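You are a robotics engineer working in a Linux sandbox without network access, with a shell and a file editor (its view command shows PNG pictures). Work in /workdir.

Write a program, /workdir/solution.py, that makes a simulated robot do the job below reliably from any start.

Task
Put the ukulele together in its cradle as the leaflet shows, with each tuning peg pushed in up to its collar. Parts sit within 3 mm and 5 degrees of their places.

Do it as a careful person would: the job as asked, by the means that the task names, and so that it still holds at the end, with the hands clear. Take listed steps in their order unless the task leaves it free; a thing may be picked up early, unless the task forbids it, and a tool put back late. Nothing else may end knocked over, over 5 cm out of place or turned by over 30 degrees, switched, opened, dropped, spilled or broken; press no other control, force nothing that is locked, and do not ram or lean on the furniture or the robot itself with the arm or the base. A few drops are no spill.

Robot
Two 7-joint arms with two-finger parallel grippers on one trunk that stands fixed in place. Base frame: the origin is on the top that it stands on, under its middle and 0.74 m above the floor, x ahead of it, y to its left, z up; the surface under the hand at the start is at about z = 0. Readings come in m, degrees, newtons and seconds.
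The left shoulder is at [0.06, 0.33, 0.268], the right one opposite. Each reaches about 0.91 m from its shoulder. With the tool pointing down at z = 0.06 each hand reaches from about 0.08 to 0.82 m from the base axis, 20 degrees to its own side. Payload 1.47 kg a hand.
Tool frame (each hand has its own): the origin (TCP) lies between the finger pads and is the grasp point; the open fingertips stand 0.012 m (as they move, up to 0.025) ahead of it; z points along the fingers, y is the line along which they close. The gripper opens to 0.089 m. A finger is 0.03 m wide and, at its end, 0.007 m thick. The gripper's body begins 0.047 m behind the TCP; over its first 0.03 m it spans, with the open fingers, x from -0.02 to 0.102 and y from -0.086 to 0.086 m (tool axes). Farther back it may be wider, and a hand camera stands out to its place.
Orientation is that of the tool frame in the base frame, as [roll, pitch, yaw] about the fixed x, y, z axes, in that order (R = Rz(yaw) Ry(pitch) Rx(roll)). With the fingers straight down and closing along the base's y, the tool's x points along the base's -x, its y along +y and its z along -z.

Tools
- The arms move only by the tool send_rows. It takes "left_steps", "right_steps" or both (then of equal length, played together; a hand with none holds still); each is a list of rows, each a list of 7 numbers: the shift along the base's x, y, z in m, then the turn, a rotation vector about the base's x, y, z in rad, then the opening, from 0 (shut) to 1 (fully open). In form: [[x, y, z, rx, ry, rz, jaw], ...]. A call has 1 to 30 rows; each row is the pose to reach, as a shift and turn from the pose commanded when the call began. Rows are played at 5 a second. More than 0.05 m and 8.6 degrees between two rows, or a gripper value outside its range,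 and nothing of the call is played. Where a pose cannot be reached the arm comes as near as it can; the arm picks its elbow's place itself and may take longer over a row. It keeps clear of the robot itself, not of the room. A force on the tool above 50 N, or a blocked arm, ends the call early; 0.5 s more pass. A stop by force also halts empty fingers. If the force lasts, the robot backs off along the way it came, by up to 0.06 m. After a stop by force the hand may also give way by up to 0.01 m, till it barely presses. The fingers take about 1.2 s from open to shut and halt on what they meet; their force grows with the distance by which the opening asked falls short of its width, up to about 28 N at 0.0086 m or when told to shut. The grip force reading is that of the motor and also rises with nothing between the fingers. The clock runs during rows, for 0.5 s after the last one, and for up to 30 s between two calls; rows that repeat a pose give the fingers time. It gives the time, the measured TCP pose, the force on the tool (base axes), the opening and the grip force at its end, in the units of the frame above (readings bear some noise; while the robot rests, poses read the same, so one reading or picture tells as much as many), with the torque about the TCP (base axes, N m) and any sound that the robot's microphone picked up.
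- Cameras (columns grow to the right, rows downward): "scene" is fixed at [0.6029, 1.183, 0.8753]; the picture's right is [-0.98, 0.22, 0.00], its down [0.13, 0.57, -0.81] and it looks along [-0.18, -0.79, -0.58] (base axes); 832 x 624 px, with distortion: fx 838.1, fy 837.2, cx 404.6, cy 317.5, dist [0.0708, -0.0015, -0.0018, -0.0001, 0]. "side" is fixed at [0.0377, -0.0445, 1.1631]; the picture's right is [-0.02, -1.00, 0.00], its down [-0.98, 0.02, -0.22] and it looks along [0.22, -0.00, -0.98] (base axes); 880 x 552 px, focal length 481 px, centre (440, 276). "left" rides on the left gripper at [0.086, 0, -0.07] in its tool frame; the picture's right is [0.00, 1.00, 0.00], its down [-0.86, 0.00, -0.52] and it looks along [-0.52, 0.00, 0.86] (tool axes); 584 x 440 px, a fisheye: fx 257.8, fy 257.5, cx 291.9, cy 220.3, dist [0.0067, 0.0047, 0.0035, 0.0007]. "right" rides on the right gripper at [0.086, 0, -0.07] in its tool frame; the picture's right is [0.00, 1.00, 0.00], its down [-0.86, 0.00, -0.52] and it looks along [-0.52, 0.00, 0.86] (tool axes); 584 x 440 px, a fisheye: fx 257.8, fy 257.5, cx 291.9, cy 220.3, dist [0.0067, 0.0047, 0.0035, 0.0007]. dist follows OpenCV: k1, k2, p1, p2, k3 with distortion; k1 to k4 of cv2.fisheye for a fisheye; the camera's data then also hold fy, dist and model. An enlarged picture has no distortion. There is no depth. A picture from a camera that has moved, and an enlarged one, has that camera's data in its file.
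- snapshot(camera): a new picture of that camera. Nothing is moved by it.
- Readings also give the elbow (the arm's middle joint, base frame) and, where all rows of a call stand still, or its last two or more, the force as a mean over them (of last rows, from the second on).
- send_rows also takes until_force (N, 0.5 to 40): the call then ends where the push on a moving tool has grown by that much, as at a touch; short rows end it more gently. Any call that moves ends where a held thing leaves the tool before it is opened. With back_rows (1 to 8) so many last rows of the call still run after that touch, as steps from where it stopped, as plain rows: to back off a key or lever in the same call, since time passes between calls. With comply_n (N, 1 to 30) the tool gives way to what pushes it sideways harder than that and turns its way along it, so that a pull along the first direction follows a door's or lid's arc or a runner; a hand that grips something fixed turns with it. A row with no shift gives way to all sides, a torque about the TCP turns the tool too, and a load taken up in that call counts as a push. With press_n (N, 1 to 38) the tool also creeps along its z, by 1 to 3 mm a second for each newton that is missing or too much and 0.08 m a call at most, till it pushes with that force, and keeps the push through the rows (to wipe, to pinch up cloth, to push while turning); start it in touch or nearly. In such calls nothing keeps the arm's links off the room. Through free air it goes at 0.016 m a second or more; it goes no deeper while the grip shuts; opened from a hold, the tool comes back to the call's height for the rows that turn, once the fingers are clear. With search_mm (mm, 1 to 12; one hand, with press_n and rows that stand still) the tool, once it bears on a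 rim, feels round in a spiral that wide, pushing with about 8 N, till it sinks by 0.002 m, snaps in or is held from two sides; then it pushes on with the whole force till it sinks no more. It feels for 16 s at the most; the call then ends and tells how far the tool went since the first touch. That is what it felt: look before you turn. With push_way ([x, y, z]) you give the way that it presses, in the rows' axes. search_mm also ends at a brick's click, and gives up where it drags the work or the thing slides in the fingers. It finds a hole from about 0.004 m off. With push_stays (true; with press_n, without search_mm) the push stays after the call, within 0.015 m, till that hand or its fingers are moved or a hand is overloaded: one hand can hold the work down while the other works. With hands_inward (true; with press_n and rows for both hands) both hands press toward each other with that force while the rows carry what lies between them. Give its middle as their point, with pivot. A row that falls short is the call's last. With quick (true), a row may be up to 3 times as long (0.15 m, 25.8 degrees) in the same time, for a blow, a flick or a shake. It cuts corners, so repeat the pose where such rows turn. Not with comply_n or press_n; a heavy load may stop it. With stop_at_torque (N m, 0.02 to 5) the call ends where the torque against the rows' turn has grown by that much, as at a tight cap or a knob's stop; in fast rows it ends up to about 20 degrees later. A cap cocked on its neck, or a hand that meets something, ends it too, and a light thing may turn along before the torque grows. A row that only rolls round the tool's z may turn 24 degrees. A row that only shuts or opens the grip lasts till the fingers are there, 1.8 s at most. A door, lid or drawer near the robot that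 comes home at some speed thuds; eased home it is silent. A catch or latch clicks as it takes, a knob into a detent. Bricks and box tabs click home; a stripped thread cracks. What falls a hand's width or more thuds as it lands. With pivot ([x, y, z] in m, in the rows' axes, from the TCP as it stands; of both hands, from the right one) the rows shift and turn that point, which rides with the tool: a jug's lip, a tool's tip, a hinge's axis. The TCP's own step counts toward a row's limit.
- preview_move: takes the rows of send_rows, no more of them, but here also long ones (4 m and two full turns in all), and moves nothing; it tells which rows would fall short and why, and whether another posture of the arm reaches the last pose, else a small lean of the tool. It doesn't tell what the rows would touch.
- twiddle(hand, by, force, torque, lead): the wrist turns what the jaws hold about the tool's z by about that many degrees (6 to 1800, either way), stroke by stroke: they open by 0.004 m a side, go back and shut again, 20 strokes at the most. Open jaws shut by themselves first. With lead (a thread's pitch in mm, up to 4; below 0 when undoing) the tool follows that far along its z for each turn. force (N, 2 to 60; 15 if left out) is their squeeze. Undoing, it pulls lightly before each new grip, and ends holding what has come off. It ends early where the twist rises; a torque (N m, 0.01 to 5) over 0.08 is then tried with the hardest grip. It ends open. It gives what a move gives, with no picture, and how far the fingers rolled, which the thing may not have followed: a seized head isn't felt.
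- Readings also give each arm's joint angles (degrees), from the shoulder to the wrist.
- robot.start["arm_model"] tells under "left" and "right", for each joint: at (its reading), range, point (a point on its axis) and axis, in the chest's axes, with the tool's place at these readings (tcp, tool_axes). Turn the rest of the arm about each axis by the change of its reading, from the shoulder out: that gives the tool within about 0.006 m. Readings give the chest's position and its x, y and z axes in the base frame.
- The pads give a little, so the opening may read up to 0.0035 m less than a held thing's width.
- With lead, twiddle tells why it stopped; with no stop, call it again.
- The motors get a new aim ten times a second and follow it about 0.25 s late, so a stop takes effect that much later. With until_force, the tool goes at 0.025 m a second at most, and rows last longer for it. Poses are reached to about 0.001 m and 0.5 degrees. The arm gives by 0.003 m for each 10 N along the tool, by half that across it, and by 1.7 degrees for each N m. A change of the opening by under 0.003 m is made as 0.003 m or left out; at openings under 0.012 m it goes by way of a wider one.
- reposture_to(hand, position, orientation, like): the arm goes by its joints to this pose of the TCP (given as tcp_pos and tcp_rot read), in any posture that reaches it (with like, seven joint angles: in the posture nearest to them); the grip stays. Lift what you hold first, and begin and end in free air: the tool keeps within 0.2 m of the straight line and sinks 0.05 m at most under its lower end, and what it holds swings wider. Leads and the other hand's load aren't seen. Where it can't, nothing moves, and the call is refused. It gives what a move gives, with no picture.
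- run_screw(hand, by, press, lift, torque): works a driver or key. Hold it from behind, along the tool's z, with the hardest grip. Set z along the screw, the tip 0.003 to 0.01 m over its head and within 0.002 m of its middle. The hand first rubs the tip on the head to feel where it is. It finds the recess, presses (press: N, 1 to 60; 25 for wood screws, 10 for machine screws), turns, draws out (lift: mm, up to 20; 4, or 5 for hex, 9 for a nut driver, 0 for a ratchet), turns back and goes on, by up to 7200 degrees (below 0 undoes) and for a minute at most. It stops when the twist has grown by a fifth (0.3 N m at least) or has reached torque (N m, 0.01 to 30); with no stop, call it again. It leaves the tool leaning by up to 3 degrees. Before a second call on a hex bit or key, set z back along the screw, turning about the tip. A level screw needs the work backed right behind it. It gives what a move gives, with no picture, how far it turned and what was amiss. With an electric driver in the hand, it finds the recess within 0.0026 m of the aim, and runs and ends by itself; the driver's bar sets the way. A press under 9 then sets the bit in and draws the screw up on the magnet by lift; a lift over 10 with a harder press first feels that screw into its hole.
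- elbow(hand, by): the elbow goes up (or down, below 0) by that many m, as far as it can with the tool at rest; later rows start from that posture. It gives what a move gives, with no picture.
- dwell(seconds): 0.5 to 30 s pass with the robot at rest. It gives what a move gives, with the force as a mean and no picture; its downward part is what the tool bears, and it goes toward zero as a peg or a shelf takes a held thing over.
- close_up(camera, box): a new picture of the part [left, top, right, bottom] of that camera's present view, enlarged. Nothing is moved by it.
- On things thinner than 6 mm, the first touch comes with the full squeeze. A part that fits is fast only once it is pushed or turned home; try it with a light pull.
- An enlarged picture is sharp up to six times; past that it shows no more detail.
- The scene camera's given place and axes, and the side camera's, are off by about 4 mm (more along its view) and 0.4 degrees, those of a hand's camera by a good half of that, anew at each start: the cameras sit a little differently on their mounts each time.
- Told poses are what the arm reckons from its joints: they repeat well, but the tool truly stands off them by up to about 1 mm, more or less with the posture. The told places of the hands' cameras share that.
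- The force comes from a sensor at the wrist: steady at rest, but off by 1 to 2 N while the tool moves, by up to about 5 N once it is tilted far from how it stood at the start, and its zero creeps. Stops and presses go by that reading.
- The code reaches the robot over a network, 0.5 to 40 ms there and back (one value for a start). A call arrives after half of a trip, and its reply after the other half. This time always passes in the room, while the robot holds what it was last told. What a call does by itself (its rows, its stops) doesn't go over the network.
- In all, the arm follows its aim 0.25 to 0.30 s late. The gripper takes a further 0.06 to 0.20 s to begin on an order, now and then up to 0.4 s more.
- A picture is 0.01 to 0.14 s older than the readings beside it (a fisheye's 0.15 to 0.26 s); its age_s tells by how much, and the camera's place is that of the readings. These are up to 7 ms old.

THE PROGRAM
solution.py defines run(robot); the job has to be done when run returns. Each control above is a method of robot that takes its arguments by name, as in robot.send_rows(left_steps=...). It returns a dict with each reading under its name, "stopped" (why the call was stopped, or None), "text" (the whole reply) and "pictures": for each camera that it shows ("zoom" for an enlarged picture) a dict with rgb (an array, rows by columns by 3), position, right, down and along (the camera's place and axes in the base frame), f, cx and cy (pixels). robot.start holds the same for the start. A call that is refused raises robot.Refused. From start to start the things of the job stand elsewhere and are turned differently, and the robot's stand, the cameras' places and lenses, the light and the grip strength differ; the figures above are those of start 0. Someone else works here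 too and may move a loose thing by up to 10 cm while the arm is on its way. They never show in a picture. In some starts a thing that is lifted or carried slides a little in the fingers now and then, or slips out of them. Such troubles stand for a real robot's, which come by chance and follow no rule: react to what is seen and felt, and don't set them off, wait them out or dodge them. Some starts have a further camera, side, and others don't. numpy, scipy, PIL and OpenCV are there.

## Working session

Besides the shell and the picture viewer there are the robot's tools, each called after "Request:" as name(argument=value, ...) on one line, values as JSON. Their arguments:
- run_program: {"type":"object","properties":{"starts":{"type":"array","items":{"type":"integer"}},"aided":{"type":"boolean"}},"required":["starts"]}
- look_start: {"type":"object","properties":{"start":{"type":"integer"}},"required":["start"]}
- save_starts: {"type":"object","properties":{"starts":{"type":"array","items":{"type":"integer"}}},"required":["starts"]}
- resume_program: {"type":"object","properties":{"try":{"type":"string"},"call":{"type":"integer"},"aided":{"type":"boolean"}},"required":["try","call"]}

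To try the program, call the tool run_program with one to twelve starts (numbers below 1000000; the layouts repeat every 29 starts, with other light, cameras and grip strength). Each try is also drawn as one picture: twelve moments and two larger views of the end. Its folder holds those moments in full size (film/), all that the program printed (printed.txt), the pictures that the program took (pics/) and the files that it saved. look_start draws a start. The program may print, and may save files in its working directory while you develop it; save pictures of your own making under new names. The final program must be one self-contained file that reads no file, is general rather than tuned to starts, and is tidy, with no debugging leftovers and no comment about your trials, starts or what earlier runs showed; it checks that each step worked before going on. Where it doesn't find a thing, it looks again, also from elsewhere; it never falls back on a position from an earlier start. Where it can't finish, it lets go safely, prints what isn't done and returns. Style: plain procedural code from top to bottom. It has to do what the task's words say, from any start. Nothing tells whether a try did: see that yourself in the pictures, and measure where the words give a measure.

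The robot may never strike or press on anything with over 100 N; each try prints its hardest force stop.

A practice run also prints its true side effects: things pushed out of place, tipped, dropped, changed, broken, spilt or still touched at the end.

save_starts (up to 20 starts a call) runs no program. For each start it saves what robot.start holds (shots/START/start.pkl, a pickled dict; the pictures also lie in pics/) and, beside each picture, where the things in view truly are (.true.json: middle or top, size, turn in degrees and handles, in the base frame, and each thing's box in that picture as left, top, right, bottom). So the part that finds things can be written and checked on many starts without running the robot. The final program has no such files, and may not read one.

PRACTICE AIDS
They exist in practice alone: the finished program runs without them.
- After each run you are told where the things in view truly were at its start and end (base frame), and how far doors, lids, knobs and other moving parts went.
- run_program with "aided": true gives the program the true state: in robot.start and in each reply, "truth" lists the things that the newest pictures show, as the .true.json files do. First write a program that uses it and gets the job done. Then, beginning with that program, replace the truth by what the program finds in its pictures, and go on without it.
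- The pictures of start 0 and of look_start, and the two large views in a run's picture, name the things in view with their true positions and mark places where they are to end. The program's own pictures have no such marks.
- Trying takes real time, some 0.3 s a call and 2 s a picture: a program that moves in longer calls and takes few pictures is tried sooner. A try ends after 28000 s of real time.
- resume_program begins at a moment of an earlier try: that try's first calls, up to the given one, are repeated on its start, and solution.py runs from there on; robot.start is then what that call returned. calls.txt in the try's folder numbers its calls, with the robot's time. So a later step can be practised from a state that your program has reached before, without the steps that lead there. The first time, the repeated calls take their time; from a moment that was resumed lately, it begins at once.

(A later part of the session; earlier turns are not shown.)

```bash
cd /workdir; grep -n "" runs/044_start403/calls.txt | awk 'NR>=960 && NR<=1100' | cut -d: -f2 | tr '\n' ';'; echo; sed -n '225,334p' src/k_fit.py; ls runs/044_start403/pics | grep png | sort -n | awk -F_ '$1>=780' | tr '\n' ' '
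```

```text
960 1533.5 s send_rows;961 1534.9 s send_rows;962 1537.1 s send_rows;963 1538.2 s send_rows;964 1540.9 s reposture_to;965 1542.7 s reposture_to;966 1543.7 s dwell;967 1546.5 s send_rows;968 1555.2 s send_rows;969 1557.7 s reposture_to;970 1560.1 s reposture_to;971 1561.2 s dwell;972 1563.1 s send_rows;973 1563.2 s close_up;974 1564.8 s send_rows;975 1565.9 s send_rows;976 1566.0 s close_up;977 1570.0 s send_rows;978 1571.2 s send_rows;979 1572.4 s reposture_to;980 1573.4 s dwell;981 1574.6 s send_rows;982 1574.6 s close_up;983 1576.2 s send_rows;984 1577.6 s send_rows;985 1577.6 s close_up;986 1580.5 s send_rows;987 1580.6 s preview_move;988 1581.9 s send_rows;989 1584.7 s send_rows;990 1586.3 s send_rows;991 1587.5 s send_rows;992 1589.6 s send_rows;993 1589.7 s close_up;994 1591.4 s send_rows;995 1593.1 s reposture_to;996 1594.1 s dwell;997 1595.3 s send_rows;998 1595.3 s close_up;999 1597.4 s reposture_to;1000 1598.5 s dwell;1001 1600.2 s send_rows;1002 1604.2 s send_rows;1003 1605.6 s send_rows;1004 1607.8 s send_rows;1005 1609.2 s send_rows;1006 1611.2 s reposture_to;1007 1613.8 s reposture_to;1008 1614.8 s dwell;1009 1618.0 s send_rows;1010 1629.2 s send_rows;1011 1632.2 s reposture_to;1012 1634.6 s reposture_to;1013 1635.7 s dwell;1014 1636.8 s send_rows;1015 1636.9 s close_up;1016 1638.4 s send_rows;1017 1639.8 s send_rows;1018 1639.8 s close_up;1019 1642.9 s send_rows;1020 1642.9 s preview_move;1021 1644.3 s send_rows;1022 1647.0 s send_rows;1023 1648.6 s send_rows;1024 1649.8 s send_rows;1025 1652.0 s send_rows;1026 1652.0 s close_up;1027 1653.8 s send_rows;1028 1655.3 s reposture_to;1029 1656.4 s dwell;1030 1657.5 s send_rows;1031 1657.6 s close_up;1032 1659.7 s reposture_to;1033 1660.8 s dwell;1034 1662.5 s send_rows;1035 1668.1 s send_rows;1036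 1669.7 s send_rows;1037 1671.7 s send_rows;1038 1673.2 s send_rows;1039 1675.9 s reposture_to;1040 1677.8 s reposture_to;1041 1678.9 s dwell;1042 1681.6 s send_rows;1043 1693.4 s send_rows;1044 1696.1 s reposture_to;1045 1697.9 s reposture_to;1046 1700.0 s reposture_to;1047 1701.0 s dwell;1048 1703.0 s send_rows;1049 1703.0 s close_up;1050 1704.6 s send_rows;1051 1706.0 s send_rows;1052 1706.0 s close_up;1053 1709.0 s send_rows;1054 1709.0 s preview_move;1055 1710.6 s send_rows;1056 1713.4 s send_rows;1057 1715.2 s send_rows;1058 1716.3 s send_rows;1059 1718.1 s send_rows;1060 1719.3 s send_rows;1061 1721.1 s send_rows;1062 1722.5 s reposture_to;1063 1724.2 s reposture_to;1064 1725.9 s reposture_to;1065 1727.0 s dwell;1066 1729.1 s send_rows;1067 1742.8 s send_rows;1068 1746.8 s reposture_to;1069 1747.8 s dwell;1070 1749.0 s send_rows;1071 1749.0 s close_up;1072 1750.6 s send_rows;1073 1752.0 s send_rows;1074 1752.0 s close_up;1075 1757.0 s send_rows;1076 1757.0 s preview_move;1077 1758.4 s send_rows;1078 1761.2 s send_rows;1079 1762.8 s send_rows;1080 1763.9 s send_rows;1081 1765.9 s send_rows;1082 1765.9 s close_up;1083 1767.7 s send_rows;1084 1774.2 s reposture_to;1085 1775.2 s dwell;1086 1776.4 s send_rows;1087 1776.4 s close_up;1088 1783.6 s reposture_to;1089 1784.6 s dwell;1090 1786.4 s send_rows;1091 1791.5 s send_rows;1092 1792.8 s send_rows;1093 1794.8 s send_rows;1094 1796.2 s send_rows;1095 1800.1 s reposture_to;1096 1801.2 s dwell;1097 1803.1 s send_rows;1098 1816.1 s send_rows;1099 1820.2 s reposture_to;1100 1821.2 s dwell;
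# ---------------------------------------------------------------- the pegs

@functools.lru_cache(maxsize=None)
def stances(flat):
    """Poses of the tool, as (handicap, pose), whose shut fingers stand against the y-z plane from the side of +x.

    Against a flat face, a corner of the fingertips will do too.
    """
    options = []
    for heading, along, outward in itertools.product((0, 90, 180, 270), range(-60, 61, 15), (0, 16)):
        axes = turn("y", outward) @ turn("x", along) @ turn("z", heading) @ POINTING_DOWN @ shift_mm(z=8 - fingertip(0))
        fingers = apply(axes, gripper_model(0).skin) / MM
        options.append((abs(along) / 40 + outward / 14, shift_mm(-fingers[np.abs(fingers[:, 2]) < 5, 0].min()) @ axes))
        if flat:
            axes = turn("y", 16) @ axes @ turn("z", 45)
            corner = cheapest(apply(axes, np.multiply(corners(both(15), both(7), [fingertip(0)]), MM)))
            options.append((abs(along) / 40 + 1.5, shift(*-corner - 2 * MM * UP) @ axes))
    return by_cost(options)


def stance(cell, arm, faces, beside, obstacles):
    """The best way to stand shut fingers against one of some faces, each given by a frame whose x points out of it.

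    beside lists postures of the other arm. Gives (cost, joints above the place, face, tool pose).
    """
    best = np.inf, None, None, None
    for face, (handicap, against) in itertools.product(faces, stances(len(faces) > 1)):
        pose, near = face @ against, face @ shift(STAND_OFF) @ against
        cost = handicap + 2 * (face is not faces[0]) + 0.7 * (gap(arm.tool, pose)[1] > 5)
        cost += 4 * balks_at(cell, arm, pose)
        strain, joints = best_posture(cell, arm, pose, beside=beside) if cost < best[0] else (np.inf, None)
        if cost + strain < best[0]:
            cost += crowding(cell, obstacles, shift(z=-0.004) @ near, 0, 0)
            above, lifted = best_posture(cell, arm, shift(z=0.07) @ near, joints, beside)
            if cost + max(strain, above) < best[0] and bend_between(joints, lifted) < 45:
                best = cost + max(strain, above), lifted, face, pose
    return best


def stand_back(cell, arms):
    """Take the hands off the faces that they stand against, so that they do not drag the neck along as they leave."""
    steps = [np.outer(np.minimum(np.arange(1, 8) / 5, 1), np.r_[arm.way_back, 0, 0, 0]) for arm in arms]
    for arm in arms:
        arm.way_back = np.zeros(3)
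    if np.any(steps):
        send(cell, arms[0], *steps)


def stand_against(cell, arm, peg, faces, beside):
    """Stand shut fingers lightly against one of some faces; gives the pose that the tool aimed at."""
    cost, joints, face, pose = stance(cell, arm, faces, beside, obstacles_near(cell, peg, nearest_seat(peg)))
    if cost == np.inf:
        raise RuntimeError(f"the {arm.name} hand has no room at the headstock")
    dbg("stance", arm.name, cost, pstr(inv(face) @ pose), joints.round())
    near = shift(*face[:3, 0] * STAND_OFF) @ pose
    set_jaw(cell, arm, 0)
    if np.any(np.greater(gap(arm.tool, near), (6, 4))):
        travel(cell, arm, shift(z=0.02) @ near, joints)
        move(cell, arm, near, 5)
    arm.way_back = face[:3, 0] * STAND_OFF
    glide(cell, arm, pose, 1, until_force=4)
    return pose


def far_faces(cell, peg):
    """Where a peg may be backed, the neck being in line with the body: on the peg opposite, else on the headstock."""
    face = final_pose(peg) @ shift_mm(HEADSTOCK_WIDTH)
    face[2, 3] = (peg.host.pose @ peg.seat)[2, 3]
    if any(other.fitted and other.seat[0, 3] == peg.seat[0, 3] for other in named(cell, "peg")):
        return [face @ shift(-peg.kind.hull[:, 0].min())]
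    return [face @ shift_mm(y=y) for y in (0, -18, 18)]


def squeeze(cell, arms, peg, distance, most, post=None):
    """Push a peg in by a distance (mm), or till it is home, while the other hand bears the push instead of the cradle.

    The arms give way like springs, so both are steered by their readings and unwound together afterwards.
    If the backing hand has a post, the hands first carry the headstock till it stands there.
    """
    push, starts, rests = np.r_[way_in(peg), 0, 0, 0], [arm.aim for arm in arms], [arm.force for arm in arms]
    aims, yielded, out, slack, station, sliding = starts, np.zeros((2, 6)), still_out(peg), 0, 0, peg.hardest_push
    for _ in range(70):
        gone = np.array([step_between(start, arm.tool) for start, arm in zip(starts, arms)])
        felt = np.pad(np.subtract([arm.force for arm in arms], rests), ((0, 0), (0, 3)))
        closed, force, backing = (gone[0] - gone[1]) @ push / MM, -felt[0] @ push, felt[1] @ push
        slack = min(closed, 6) if min(force - 2, backing - 1) < 0 else slack
        sliding = max(sliding, force) if closed - slack < out - 1.5 else sliding
        peg.hardest_push = max(peg.hardest_push, force)
        dbg("squeeze", closed - slack, force, backing, gone[1, :3] / MM, felt[:, 1:3].ravel())
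        if closed - slack > distance or force > min(most, sliding + 6):
            break
        give = 0.4 * np.clip(beyond(force - backing, 0.7), *both(3.5)) * (abs(station) < 8)
        station -= give
        yielded = np.clip(yielded + 0.2 * MM * beyond(felt - np.outer(felt @ push, push), 1.2), *both(1.5 * MM))
        wanted = np.outer([closed + station, station], push * MM) + yielded
        steps = np.outer([1.4 - give, -0.4], push * MM) + 0.6 * (wanted - gone)
        aims = list(map(nudged, aims, steps))
        if send(cell, arms[0], *[np.outer([0.5, 1], step) for step in steps]):
            aims, post = [arm.tool for arm in arms], None
            break
    shares = np.minimum(np.arange(1, 13) / 10, 1)
    if post is not None:
        step = np.clip(step_between(arms[1].tool, post), *both(spread((6, 6, 0), 0)))
        aims = [nudged(aim, step) for aim in aims]
        send(cell, arms[0], np.outer(shares, step), np.outer(shares, step))
        dbg("carried", step[:2] / MM, arms[0].force, arms[1].force)
    send(cell, arms[0], *[np.outer(shares, step_between(aim, arm.tool)) for aim, arm in zip(aims, arms)])
    dbg("unwound", arms[0].force, arms[1].force)


787_zoom.png 788_zoom.png 790_zoom.png 791_zoom.png 816_zoom.png 817_zoom.png 842_zoom.png 845_zoom.png 854_zoom.png 859_zoom.png 868_zoom.png 869_zoom.png 871_zoom.png 872_zoom.png 896_zoom.png 897_zoom.png 915_zoom.png 919_zoom.png 923_zoom.png 929_zoom.png 933_zoom.png 937_zoom.png 944_zoom.png 950_zoom.png 955_zoom.png 960_zoom.png 963_zoom.png 971_zoom.png 977_zoom.png 986_zoom.png 987_zoom.png 989_zoom.png 990_zoom.png 1014_zoom.png 1015_zoom.png 1034_zoom.png 1037_zoom.png 1043_zoom.png 1047_zoom.png 1055_zoom.png 1060_zoom.png 1077_zoom.png 1080_zoom.png 1088_zoom.png 1093_zoom.png 1112_zoom.png 1115_zoom.png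 1135_zoom.png 1138_zoom.png 1146_zoom.png 1151_zoom.png 1166_zoom.png 1169_zoom.png 1177_zoom.png 1183_zoom.png 1198_zoom.png 1201_zoom.png 1209_zoom.png 1214_zoom.png 1231_zoom.png 1234_zoom.png 1240_zoom.png 1243_zoom.png 1249_zoom.png 1252_zoom.png 1261_zoom.png 1266_zoom.png 1285_zoom.png 1288_zoom.png 1297_zoom.png 1302_zoom.png 1320_zoom.png 1323_zoom.png 1332_zoom.png 1337_zoom.png 1356_zoom.png 1359_zoom.png 1368_zoom.png 1373_zoom.png 
```

```bash
cd /workdir; python3 - <<'E'
import glob,os,cv2,numpy as np
fs=[f for f in glob.glob('runs/044_start403/pics/*.png')]
def k(f): return int(os.path.basename(f).split('_')[0])
fs=sorted([f for f in fs if 795<=k(f)<=1110],key=k)
print(len(fs))
ims=[]
for f in fs:
    im=cv2.imread(f); im=cv2.resize(im,(250,190)); cv2.putText(im,os.path.basename(f)[:-4],(3,15),0,0.5,(0,255,255),1); ims.append(im)
n=8
for p in range(0,len(ims),48):
    s=ims[p:p+48]
    while len(s)%n: s.append(np.zeros_like(ims[0]))
    cv2.imwrite('tmp/m403_%d.png'%(p//48),np.vstack([np.hstack(s[i:i+n]) for i in range(0,len(s),n)]))
E
ls tmp/m403*
```

```text
41
tmp/m403_0.png
```

View /workdir/tmp/m403_0.png

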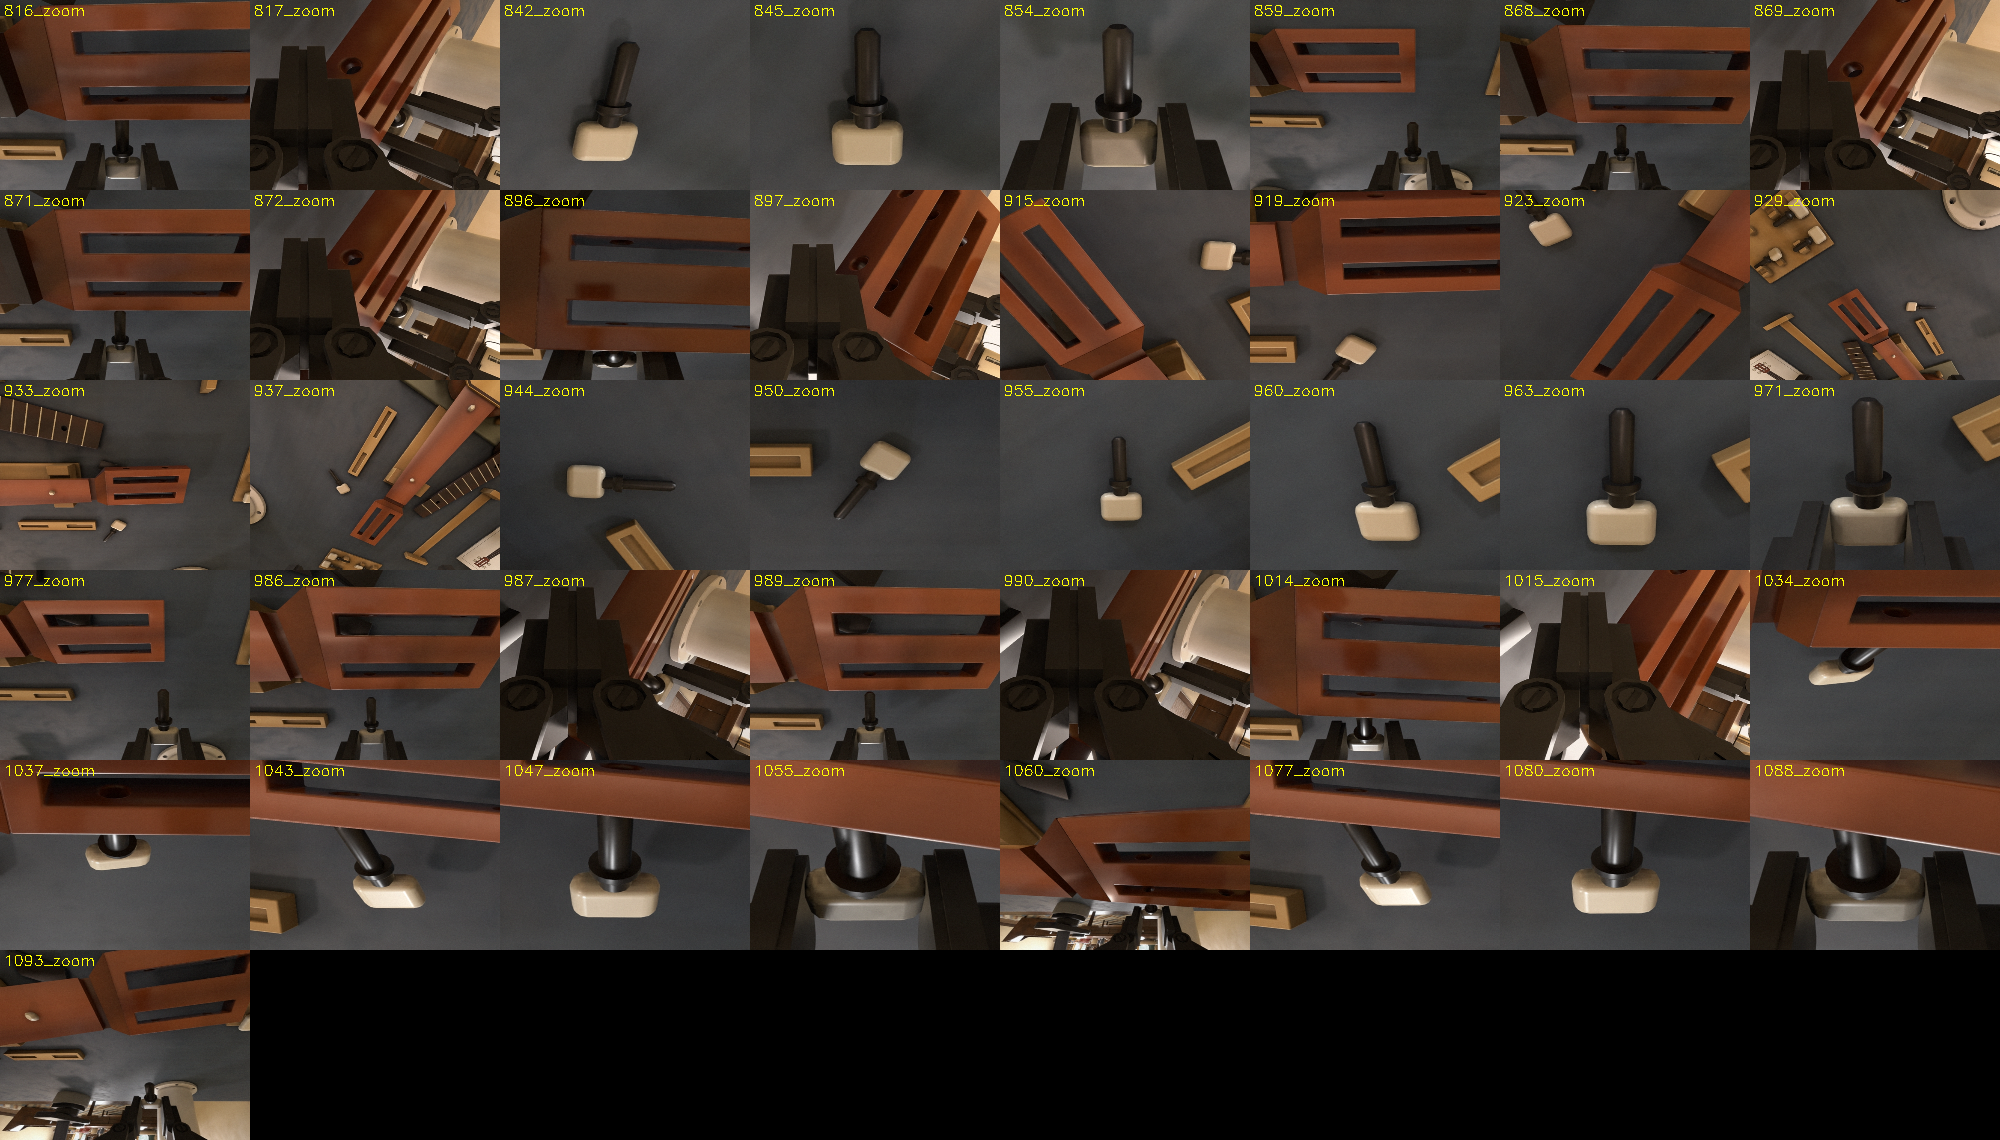

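```bash
cd /workdir; sed -n '40,200p' src/m_run.py; sed -n '1,135p' src/k_fit.py
```

```text
    return cell


def stand_clear(cell):
    """Put back what is held (but leave a peg that sticks in its hole), and raise both arms."""
    stand_back(cell, cell.arms)
    for arm in sorted(cell.arms, key=lambda arm: (bool(arm.load), arm is not cell.first_out)):
        if arm.load and at_hole(arm.load):
            if started(arm.load) or glide(cell, arm, shift(*-way_in(arm.load) * 0.02) @ arm.aim, 1, until_force=4):
                release(cell, arm)
        if arm.load:
            arm.attempts += 1
            set_down(cell, arm, arm.put_back) if arm.attempts < 6 else let_go(cell, arm)
        park(cell, arm)


def in_the_way(cell, part, neck):
    """Whether the neck, once fitted, would make a loose part hard to get at."""
    seated = apply(final_pose(neck), thinned(neck.kind.model.skin, 0.01))
    if cdist(seated[:, :2], apply(part.pose, part.kind.patch)[:, :2]).min() > 0.08:
        return False
    if way_out(final_pose(neck), part).any():
        return True
    lying, neck.pose = neck.pose, final_pose(neck)
    plan = plan_grip(cell, part)
    neck.pose = lying
    sooner = plan_grip(cell, part)
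    dbg("in the way?", part.name, plan and plan.cost, sooner and sooner.cost)
    return bool(sooner) and (not plan or plan.cost > sooner.cost + 2.5)


def put_aside(cell, part, neck):
    if part.strayed:
        find_again(cell, part)
    if in_the_way(cell, part, neck):
        plan = pick_up(cell, part, seating_of(cell, part), aside=True)
        set_down(cell, plan.arm, plan.goal)


def take_handiest(cell, part):
    """Of several like parts that lie loose, let this one be that which is easiest to get at."""
    like, options = [other for other in named(cell, part.name) if not (other.fitted or at_hole(other))], []
    if len(like) > 1:
        for other in like:
            make_way_for(cell, other)
            plan = plan_grip(cell, other)
            options.append(((plan.cost if plan else 20) + 5 * misses_at(cell, other.name, centre_of(other)), other))
        _, handiest = cheapest(options)
        part.pose, handiest.pose = handiest.pose, part.pose


def fetch(cell, part):
    """Pick a part up in a grip that seats it, if need be by way of a free place on the table."""
    take_handiest(cell, part)
    seating = seating_of(cell, part)
    for _ in range(4):
        plan = pick_up(cell, part, seating)
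        if plan.goal.seated:
            return plan
        set_down(cell, plan.arm, plan.goal)
    raise RuntimeError(f"no grip brings the {part.name} to its seat")


def install(cell, part):
    """Do one step of the leaflet, or what is left of it, and see that it worked."""
    if part.strayed:
        find_again(cell, part)
    if started(part) or at_hole(part):
        examine(cell, [part])
        stand_clear(cell)
    if not (part.fitted or part.strayed or at_hole(part) or in_slot(part)):
        plan = fetch(cell, part)
        part.workers, part.host_known = [plan.arm, other_arm(cell, plan.arm)], False
        bring_to_seat(cell, plan.arm)
        if part.name == "peg":
            start_peg(cell, part.workers, part)
        else:
            part.workers = with_watcher(cell, plan.arm, part, plan.goal.joints)
            (centre_over if part.drop else lower_in)(cell, part.workers, part)
        release(cell, plan.arm)
        part.pose = shift_mm(z=-part.drop) @ part.pose
        sight_seat(cell, part.workers, part)
        part.fitted = is_home(part) and part.name != "peg"
    if at_hole(part) and not (part.fitted or part.strayed):
        press_home(cell, part.workers, part)
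        stand_clear(cell)
        examine(cell, [part])
    if in_slot(part) and not (part.fitted or part.strayed):
        square_up(cell, part, nearest_seat(part))
        examine(cell, [part])
    dbg("RESULT", part.name, still_out(part), step_between(np.eye(4), inv(nearest_seat(part)) @ part.pose) / spread(1, 1))
    if not part.fitted:
        raise RuntimeError(f"the {part.name} is not home")


def persevere(cell, action, *arguments):
    """Do something; after a trouble, put things in order and try again, unless the same trouble keeps coming."""
    cell.balked.clear()
    troubles = []
    while len(troubles) < 24 and max(map(troubles.count, troubles), default=0) < 10:
        try:
            if troubles or any(arm.load for arm in cell.arms):
                stand_clear(cell)
            return action(cell, *arguments)
        except (RuntimeError, ValueError, IndexError, cell.robot.Refused) as trouble:
            dbg("TROUBLE", trouble, "@", "/".join(frame.name for frame in __import__("traceback").extract_tb(trouble.__traceback__)[1:]))
            troubles.append(str(trouble))
    raise RuntimeError(troubles[-1])


def install_missing(cell, parts):
    for part in [part for part in parts if not part.fitted]:
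        for later in cell.parts[2:] if part.name == "neck" else ():
            with contextlib.suppress(RuntimeError):
                persevere(cell, put_aside, later, part)
        persevere(cell, install, part)


def complete(cell, parts, groups):
    """Fit the parts, and look over some groups of them that sit loosely, till all are home."""
    for _ in range(5):
        install_missing(cell, parts)
        for group in groups:
            persevere(cell, examine, group)
        if all(part.fitted for part in parts):
            return
    raise RuntimeError("not all parts stay in place")


def assemble(cell):
    on_body, (guide, fretboard), pegs = cell.parts[3:6], cell.parts[6:8], cell.parts[8:]
    persevere(cell, survey)
    complete(cell, cell.parts[:6], [on_body])
    install_missing(cell, cell.parts)
    persevere(cell, straighten, guide)
    complete(cell, cell.parts, [pegs, [guide], [fretboard], on_body])


def run(robot):
    cell = new_cell(robot)
    try:
        assemble(cell)
        print("The ukulele is assembled.")
    except RuntimeError as trouble:
        missing = ", ".join(part.name for part in cell.parts if not part.fitted)
        print(f"Stopped, because {trouble}. Not fitted: {missing or 'none, but the last check is not done'}.")
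    try:
        persevere(cell, stand_clear)
    except RuntimeError as trouble:
        print(f"The arms could not be parked, because {trouble}.")
        for arm in cell.arms:
            with contextlib.suppress(RuntimeError, robot.Refused):
                if arm.load:
                    let_go(cell, arm)
                rise(cell, arm)
# ---------------------------------------------------------------- fitting a part

SEATED = 1.5
SLIDING = "string guide", "peg"
HEADSTOCK_WIDTH = 56.1
STAND_OFF = 0.007
LOOSE_HOST = spread((2.5, 2.5, 0.7), (0.2, 0.2, 0.5))
KNOWN_HOST = spread(0.2, 0.07)


def nearest_seat(thing, pose=None):
    """Of the like poses in which a part may be seated, the one that is turned least from a pose, by default its own."""
    pose = thing.pose if pose is None else pose
    return min((seat for _, seat in seats_of(thing)), key=lambda seat: gap(seat, pose)[1])


def still_out(thing):
    """How far, in mm, the part has yet to go in at the joint that lags most."""
    return np.max((apply(nearest_seat(thing), thing.joints) - apply(thing.pose, thing.joints)) @ way_in(thing)) / MM


def off_line(thing):
    """How far, in mm, the middle of a part is from the line along which it goes in."""
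    return norm(np.cross(apply(nearest_seat(thing), thing.kind.middle) - centre_of(thing), way_in(thing))) / MM


def started(thing):
    """Whether the part is in line with its seat and some way in."""
    in_line = off_line(thing) < 4 and gap(nearest_seat(thing), thing.pose)[1] < 12
    return in_line and -3 < still_out(thing) < thing.depth - 2.5


def at_hole(thing):
    """Whether the part is a peg that stands where, unless it is held, only its hole can bear it."""
    return thing.name == "peg" and off_line(thing) < 8 and abs(still_out(thing)) < thing.depth + 12


def in_slot(thing):
    """Whether the part is the string guide and stands in its slot, along which it is free to slide."""
    upright = gap(nearest_seat(thing), thing.pose)[1] < 10
    return thing.name == "string guide" and upright and off_line(thing) < 16 and abs(still_out(thing)) < SEATED


def is_home(thing):
    return started(thing) and still_out(thing) < SEATED and not (in_slot(thing) and off_line(thing) > SEATED)


def tool_at(arm, out):
    """The pose of the tool that holds its load in line with the seat, so many mm out of it."""
    return shift(*-way_in(arm.load) * out * MM) @ nearest_seat(arm.load, arm.goal.pose) @ inv(arm.hold)


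def note_pose(cell, thing, pose):
    """Give a thing a new pose; the parts fitted to it go along."""
    for part in cell.things:
        if part.host is thing and part.fitted:
            note_pose(cell, part, pose @ inv(thing.pose) @ part.pose)
    thing.pose = pose


def follow_neck(cell, peg, views):
    """Measure the neck at a peg's hole. It swings in the cradle, and one edge of its slots is much like the next."""
    neck, screens = peg.host, screens_for(cell, peg.host, peg)
    poses = [neck.pose] + [neck.host.home @ turn("z", swing) @ neck.seat for swing in np.linspace(*both(1.5), 7)]
    best = best_fit([guess_of(neck.kind.model, pose, LOOSE_HOST, pose @ peg.seat) for pose in poses], views, screens)
    dbg("neck", best.score, step_between(final_pose(peg), best.pose @ peg.seat) / spread(1, 1))
    if best.score < FAINT:
        raise RuntimeError("the headstock cannot be made out")
    note_pose(cell, neck, best.pose)


def measure_joint(cell, thing, views, guess=None):
    """Measure a part and what it goes into in the same views; gives the part's edge score.

    A host that was seen well before the part hid it keeps its place, unless another one fits clearly better.
    """
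    if thing.name == "peg":
        follow_neck(cell, thing, views)
    host, joint = thing.host, shift(*apply(nearest_seat(thing), thing.joints).mean(axis=0))
    guess = guess or guess_of(thing.kind.model, thing.pose, spread(2.5, 3))
    screens, options = screens_for(cell, thing, host), []
    for handicap, doubt in [(0, KNOWN_HOST)] * thing.host_known + [(0.08, LOOSE_HOST)]:
        seen_host, seen_part = refit([guess_of(host.kind.model, host.pose, doubt, joint), guess], views, screens)
        options.append((handicap - max(seen_host.score, SURE - 0.1), seen_host, seen_part))
        if seen_host.score > 0.7:
            break
    _, seen_host, seen_part = cheapest(options)
    dbg("sight", len(views), (*[each[1].score for each in options], seen_part.score), "host", step_between(joint, seen_host.pose @ inv(host.pose) @ joint) / spread(1, 1), "part", step_between(thing.pose, seen_part.pose) / spread(1, 1))
    dbg_show("host", views, seen_host.model, seen_host.pose, screens)
    dbg_show("part", views, seen_part.model, seen_part.pose, screens)
    if seen_host.score > FAINT:
        note_pose(cell, host, seen_host.pose)
    if seen_host.score > SURE and thing.name != "peg":
        thing.host_known = True
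    if seen_part.score > FAINT:
        thing.pose = seen_part.pose
    return seen_part.score


def sight_seat(cell, arms, thing):
    """Measure a part at its seat, from the working hand and the watching one."""
    arm, seat = arms[0], nearest_seat(thing)
    around = (thing.joints[:, None] + np.array(corners(both(30), both(30), [0])) * MM).reshape(-1, 3)
    close = np.vstack([apply(thing.pose, around), apply(seat, around)])
    whole = np.vstack([close, apply(thing.pose, thing.kind.hull)])
    subjects = [close, whole] if thing.name == "neck" else [whole]
    views = [picture(cell, each, points) for each in arms for points in subjects]
    if measure_joint(cell, thing, views, arm.load and guess_in_hand(arm)) < FAINT:
        raise RuntimeError(f"the {thing.name} cannot be made out at its seat")
    arm.hold = inv(arm.tool) @ thing.pose


def examine(cell, parts):
    """Look at some parts that ought to be at their seats from all round, and note which of them are home."""
    views = circle_over(cell, cell.arms, np.vstack([apply(part.pose, part.kind.hull) + 0.015 * np.array(corner)
                                                    for part in parts for corner in corners(both(1), both(1), [0])]))
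    for part in parts:
        if part.name in SLIDING:
            slid = [guess_of(part.kind.model, part.pose @ shift_mm(x), spread(1.5, 1)) for x in range(-15, 16, 3)]
            part.pose = best_fit(slid, views, screens_for(cell, part)).pose
        part.host_known = False
        part.strayed = measure_joint(cell, part, views) < FAINT + 0.1
        part.fitted = not part.strayed and is_home(part)
        dbg("examined", part.name, part.fitted, still_out(part), step_between(np.eye(4), inv(nearest_seat(part)) @ part.pose) / spread(1, 1))


def bring_to_seat(cell, arm):
    """Carry the load to its seat, which is measured from the side first, since the load may hide it."""
    thing = arm.load
    step_aside(cell, arm, tool_at(arm, thing.depth + 8), arm.goal.joints)
    sight_seat(cell, [arm], thing)
    move(cell, arm, raised(arm, tool_at(arm, thing.depth + 8)))


def with_watcher(cell, arm, thing, posture):
```

```bash
cd /workdir; python3 - <<'E'
import glob,os,cv2,numpy as np
ks=[787,788,790,791,816,817,868,869,871,872,896,897]
ims=[]
for k in ks:
    im=cv2.imread(f'runs/044_start403/pics/{k}_zoom.png'); im=cv2.resize(im,(500,378)); cv2.putText(im,str(k),(3,20),0,0.7,(0,255,255),2); ims.append(im)
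n=4
cv2.imwrite('tmp/m403_b.png',np.vstack([np.hstack(ims[i:i+n]) for i in range(0,len(ims),n)]))
E
ls runs/044_start403/pics | grep png | sort -n | awk -F_ '$1>=700 && $1<790' | tr '\n' ' '; grep -n "" runs/044_start403/calls.txt | awk 'NR>=700 && NR<=780' | cut -d: -f2 | tr '\n' ';'; ls runs | tail -22; ls runs/042_start342 runs/044_start400
```

```text
702_zoom.png 708_zoom.png 709_zoom.png 711_zoom.png 712_zoom.png 715_zoom.png 716_zoom.png 718_zoom.png 719_zoom.png 722_zoom.png 723_zoom.png 732_zoom.png 735_zoom.png 744_zoom.png 761_zoom.png 764_zoom.png 773_zoom.png 778_zoom.png 787_zoom.png 788_zoom.png 700 1129.8 s send_rows;701 1132.0 s send_rows;702 1134.5 s reposture_to;703 1136.4 s reposture_to;704 1137.4 s dwell;705 1138.6 s send_rows;706 1138.6 s close_up;707 1140.2 s send_rows;708 1142.4 s send_rows;709 1142.4 s close_up;710 1144.3 s send_rows;711 1144.3 s preview_move;712 1145.7 s send_rows;713 1148.5 s send_rows;714 1150.1 s send_rows;715 1151.2 s send_rows;716 1153.4 s send_rows;717 1153.5 s close_up;718 1155.4 s send_rows;719 1157.5 s reposture_to;720 1158.5 s dwell;721 1159.7 s send_rows;722 1159.7 s close_up;723 1162.0 s send_rows;724 1164.7 s send_rows;725 1167.9 s send_rows;726 1170.5 s reposture_to;727 1171.5 s dwell;728 1173.1 s send_rows;729 1174.9 s send_rows;730 1177.2 s send_rows;731 1177.3 s close_up;732 1177.4 s close_up;733 1180.3 s send_rows;734 1180.3 s close_up;735 1180.4 s close_up;736 1183.7 s send_rows;737 1184.6 s send_rows;738 1185.6 s send_rows;739 1186.6 s send_rows;740 1187.5 s send_rows;741 1188.5 s send_rows;742 1189.5 s send_rows;743 1190.5 s send_rows;744 1191.5 s send_rows;745 1192.4 s send_rows;746 1193.4 s send_rows;747 1194.4 s send_rows;748 1195.3 s send_rows;749 1196.3 s send_rows;750 1197.3 s send_rows;751 1198.3 s send_rows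;752 1199.2 s send_rows;753 1200.2 s send_rows;754 1201.2 s send_rows;755 1202.2 s send_rows;756 1203.2 s send_rows;757 1204.1 s send_rows;758 1205.1 s send_rows;759 1208.1 s send_rows;760 1208.1 s close_up;761 1208.2 s close_up;762 1211.6 s send_rows;763 1213.2 s send_rows;764 1215.9 s reposture_to;765 1216.9 s dwell;766 1219.3 s send_rows;767 1224.3 s send_rows;768 1225.8 s send_rows;769 1227.7 s reposture_to;770 1228.7 s dwell;771 1230.5 s send_rows;772 1235.7 s send_rows;773 1237.1 s send_rows;774 1239.3 s send_rows;775 1240.9 s send_rows;776 1242.8 s reposture_to;777 1244.7 s reposture_to;778 1245.7 s dwell;779 1247.9 s send_rows;780 1260.6 s send_rows;040_start316
040_start321
040_start323
040_start324
040_start329
040_start334
041_start329
042_start342
042_start344
042_start348
042_start351
042_start353
042_start358
042_start366
042_start368
043_start348
044_start400
044_start401
044_start402
044_start403
044_start404
044_start405
runs/042_start342:
calls.txt
dbg.txt
film
film.png
log.pkl
pics
printed.txt
show.pkl
solution.py
states.pkl

runs/044_start400:
calls.txt
film
film.png
pics
printed.txt
solution.py
```

View /workdir/tmp/m403_b.png

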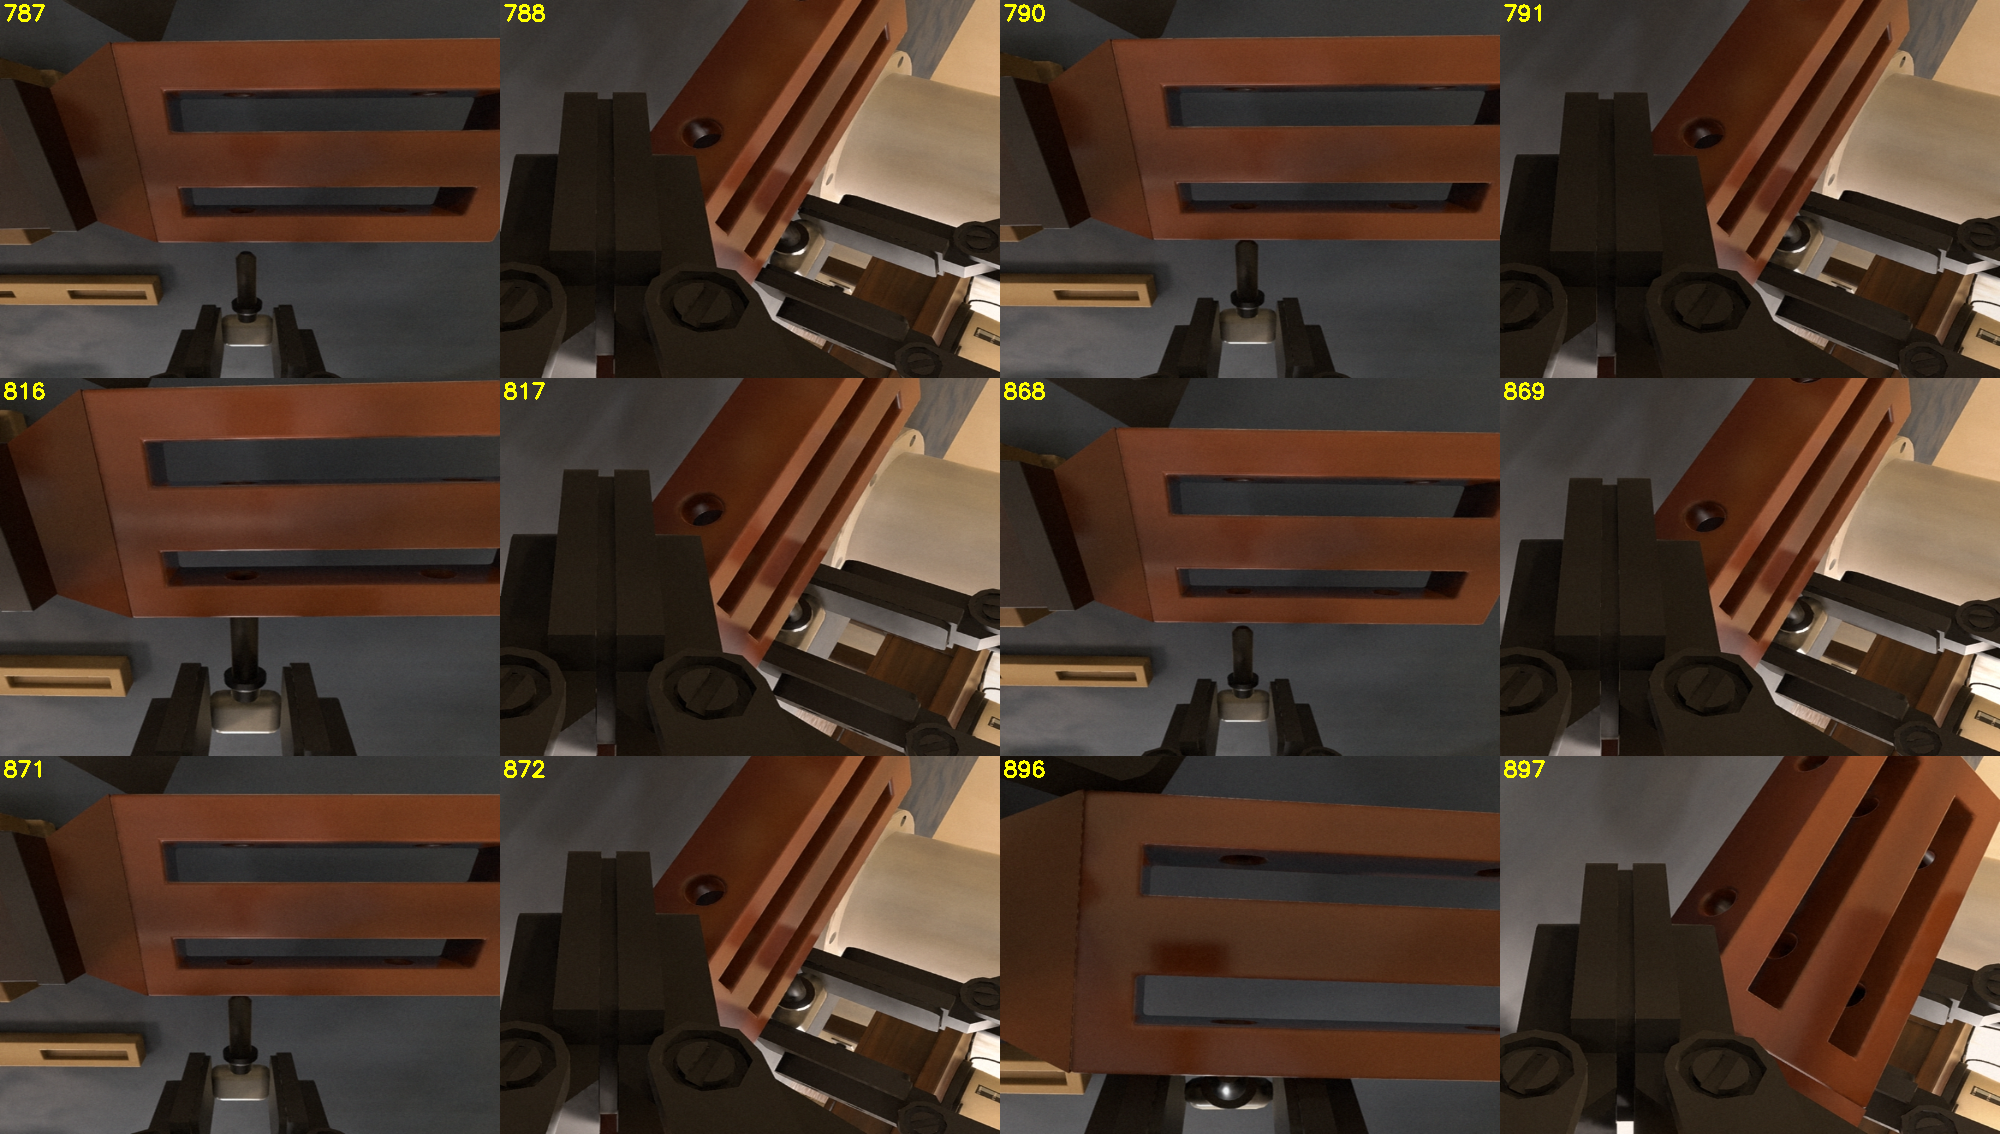

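```bash
cd /workdir; python3 - <<'E'
import glob,os,cv2,numpy as np
ks=[702,708,709,711,712,715,716,718,719,722,723,732]
ims=[]
for k in ks:
    im=cv2.imread(f'runs/044_start403/pics/{k}_zoom.png'); im=cv2.resize(im,(500,378)); cv2.putText(im,str(k),(3,20),0,0.7,(0,255,255),2); ims.append(im)
n=4
cv2.imwrite('tmp/m403_b.png',np.vstack([np.hstack(ims[i:i+n]) for i in range(0,len(ims),n)]))
E
grep -n -E "squeeze|seen|unwound" runs/042_start342/dbg.txt | head -60 | cut -c1-170; grep -c "does not go in" runs/04[02]_*/dbg.txt
```

```text
40:[175] seen 8.88 [-0.15 -0.16 8.65 -0.06 0.22 0.0]
44:[178] seen -0.19 [0.18 0.17 -0.3 0.06 0.11 0.04]
61:[227] seen 31.82 [-0.1 0.15 31.83 -0.05 0.07 -0.0]
65:[232] seen -0.35 [0.27 -0.93 -0.37 0.13 0.08 0.0]
80:[275] seen 2.72 [0.35 -0.34 2.35 0.13 0.21 -0.18]
84:[278] seen 0.22 [-0.14 0.61 -0.23 0.22 0.13 -0.21]
131:[416] seen 4.02 [-0.18 -0.05 3.98 -0.51 -0.06 -0.03]
135:[419] seen 0.28 [0.35 0.29 0.07 -0.23 0.43 0.08]
150:[460] seen 2.43 [-0.61 0.32 1.62 -0.57 -2.56 -0.57]
154:[463] seen 0.88 [0.4 0.36 0.59 -0.22 0.94 -0.35]
175:[520] seen 1.34 [0.26 -0.08 1.28 -0.03 -0.2 -0.08]
179:[523] seen -0.17 [0.5 -0.04 -0.18 0.6 -0.04 -0.27]
194:[565] seen 1.41 [-0.05 0.12 1.3 -0.11 0.05 0.01]
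198:[568] seen 0.51 [0.15 0.06 0.44 0.07 0.0 0.07]
215:[611] squeeze 0.0 0.0 0.0 [0.08 0.22 -0.1] [0.0 0.0 0.0 0.0]
216:[612] squeeze 0.0 -0.2 -0.1 [0.08 0.22 -0.1] [-0.1 -0.1 0.0 -0.1]
217:[613] squeeze 0.0 0.2 -0.1 [-0.62 -0.68 0.0] [0.4 -0.8 -0.3 0.2]
218:[614] squeeze 0.0 1.9 1.3 [-0.32 -0.18 0.5] [-0.1 -0.8 -0.9 1.0]
219:[615] squeeze 1.8 2.5 2.0 [-0.52 0.12 0.8] [0.2 -0.3 -0.4 0.4]
220:[616] squeeze 3.1 2.6 2.1 [-0.62 0.02 0.8] [0.2 -0.2 -0.4 1.9]
221:[617] squeeze 5.0 3.0 2.4 [-0.52 0.02 0.7] [0.5 -0.2 -0.4 1.9]
222:[618] squeeze 5.1 5.1 2.49 [-0.12 0.12 0.6] [0.1 0.1 -0.6 4.0]
223:[619] squeeze 5.0 4.4 3.6 [-0.02 0.12 0.8] [0.6 -0.1 -0.4 2.0]
224:[620] squeeze 5.0 5.6 4.99 [-0.02 0.02 0.8] [0.9 0.2 -0.3 2.9]
225:[621] squeeze 7.1 5.5 6.1 [-0.82 -0.38 1.1] [0.5 0.1 -0.8 0.5]
226:[622] unwound [-1.4 -0.1 -0.2] [0.5 0.4 -0.7]
229:[624] seen 17.87 [-17.87 -0.57 -0.35 -0.12 -0.33 -0.35]
230:[624] squeeze 0.0 0.0 0.0 [-0.5 0.27 -0.5] [0.0 0.0 0.0 0.0]
231:[625] squeeze 0.0 1.6 1.3 [0.1 0.17 -0.3] [0.0 -0.1 0.4 -0.3]
232:[626] squeeze -0.1 3.1 2.71 [0.1 -0.43 0.0] [0.0 0.2 0.6 -1.1]
233:[627] squeeze -0.1 4.1 3.51 [0.6 -0.43 0.2] [0.5 0.7 0.9 -1.4]
234:[628] squeeze 1.7 4.3 4.3 [0.1 -0.33 0.0] [0.6 0.1 -0.9 -0.7]
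235:[629] squeeze 3.3 4.3 4.3 [0.0 0.07 0.7] [0.5 0.3 -0.9 -0.5]
236:[630] squeeze 5.0 4.2 4.4 [-0.5 -0.03 0.0] [0.6 0.0 -0.9 -0.4]
237:[631] squeeze 6.6 4.5 4.4 [-0.7 0.07 -0.1] [0.0 0.0 -0.7 -0.4]
238:[632] squeeze 8.4 4.5 4.3 [-0.7 0.07 0.0] [-0.2 -0.6 -0.6 0.2]
239:[633] unwound [-3.1 -0.4 -0.3] [2.1 0.5 -1.0]
242:[635] seen 9.42 [-9.42 0.32 -0.21 0.28 -0.28 -0.11]
247:[649] squeeze 0.0 0.0 0.0 [-0.16 0.09 0.5] [0.0 0.0 0.0 0.0]
248:[650] squeeze 0.0 1.2 0.6 [0.24 0.09 0.6] [-0.2 -0.1 -0.2 0.3]
249:[651] squeeze 0.4 3.6 2.7 [0.24 -0.01 0.2] [0.2 0.4 -0.3 2.0]
250:[652] squeeze 0.5 4.2 4.2 [0.24 -0.11 0.2] [0.0 0.4 -0.3 2.0]
251:[653] squeeze 1.0 5.1 4.3 [0.34 0.09 0.3] [0.2 0.4 -0.1 1.7]
252:[654] squeeze 1.9 5.0 5.6 [0.24 0.09 0.5] [-0.4 0.3 0.1 1.0]
253:[655] squeeze 3.5 5.5 6.3 [-0.56 -0.31 0.4] [0.4 0.5 0.0 0.3]
254:[656] squeeze 5.5 5.1 5.5 [-0.66 -0.41 0.4] [-0.1 0.3 -0.1 0.4]
255:[657] squeeze 6.0 6.9 6.3 [-0.66 -0.11 0.7] [0.2 0.4 -1.1 0.6]
256:[658] squeeze 6.0 8.2 7.5 [-0.06 0.09 0.8] [0.3 0.3 -1.0 -0.2]
257:[659] squeeze 10.1 5.6 6.0 [-0.66 -0.21 0.7] [-0.3 0.4 -0.1 -0.1]
258:[660] squeeze 10.2 8.0 7.0 [-0.26 0.09 0.6] [0.3 1.2 -0.8 -0.3]
259:[661] squeeze 10.3 8.3 8.1 [-0.16 -0.01 0.8] [0.0 0.2 0.6 0.9]
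260:[662] squeeze 10.3 10.5 9.2 [0.14 -0.01 0.7] [-0.3 0.6 0.6 0.3]
261:[663] squeeze 10.2 10.9 10.5 [0.34 0.09 0.6] [0.1 1.0 -0.8 0.6]
262:[664] squeeze 10.2 12.5 12.2 [0.24 -0.01 0.6] [0.5 0.8 -0.8 0.1]
263:[665] squeeze 10.3 13.3 13.7 [0.14 0.09 0.8] [-0.1 0.9 -0.2 -0.4]
264:[666] squeeze 10.1 15.0 14.9 [0.34 -0.01 0.9] [0.3 0.8 -0.6 0.4]
266:[668] unwound [-2.7 -0.4 0.3] [1.0 0.8 -0.7]
293:[759] squeeze 0.0 0.0 0.0 [0.34 -0.25 0.1] [0.0 0.0 0.0 0.0]
294:[760] squeeze 0.0 0.1 0.6 [-0.66 -0.25 -0.0] [0.1 0.1 -0.1 -0.3]
295:[761] squeeze 0.0 0.21 0.2 [-0.76 0.25 -0.2] [-0.7 0.1 -0.1 -0.8]
runs/040_start310/dbg.txt:0
runs/040_start315/dbg.txt:0
runs/040_start316/dbg.txt:0
runs/040_start321/dbg.txt:0
runs/040_start323/dbg.txt:0
runs/040_start324/dbg.txt:0
runs/040_start329/dbg.txt:0
runs/040_start334/dbg.txt:0
runs/042_start342/dbg.txt:0
runs/042_start344/dbg.txt:0
runs/042_start348/dbg.txt:11
runs/042_start351/dbg.txt:0
runs/042_start353/dbg.txt:1
runs/042_start358/dbg.txt:0
runs/042_start366/dbg.txt:0
runs/042_start368/dbg.txt:0
```

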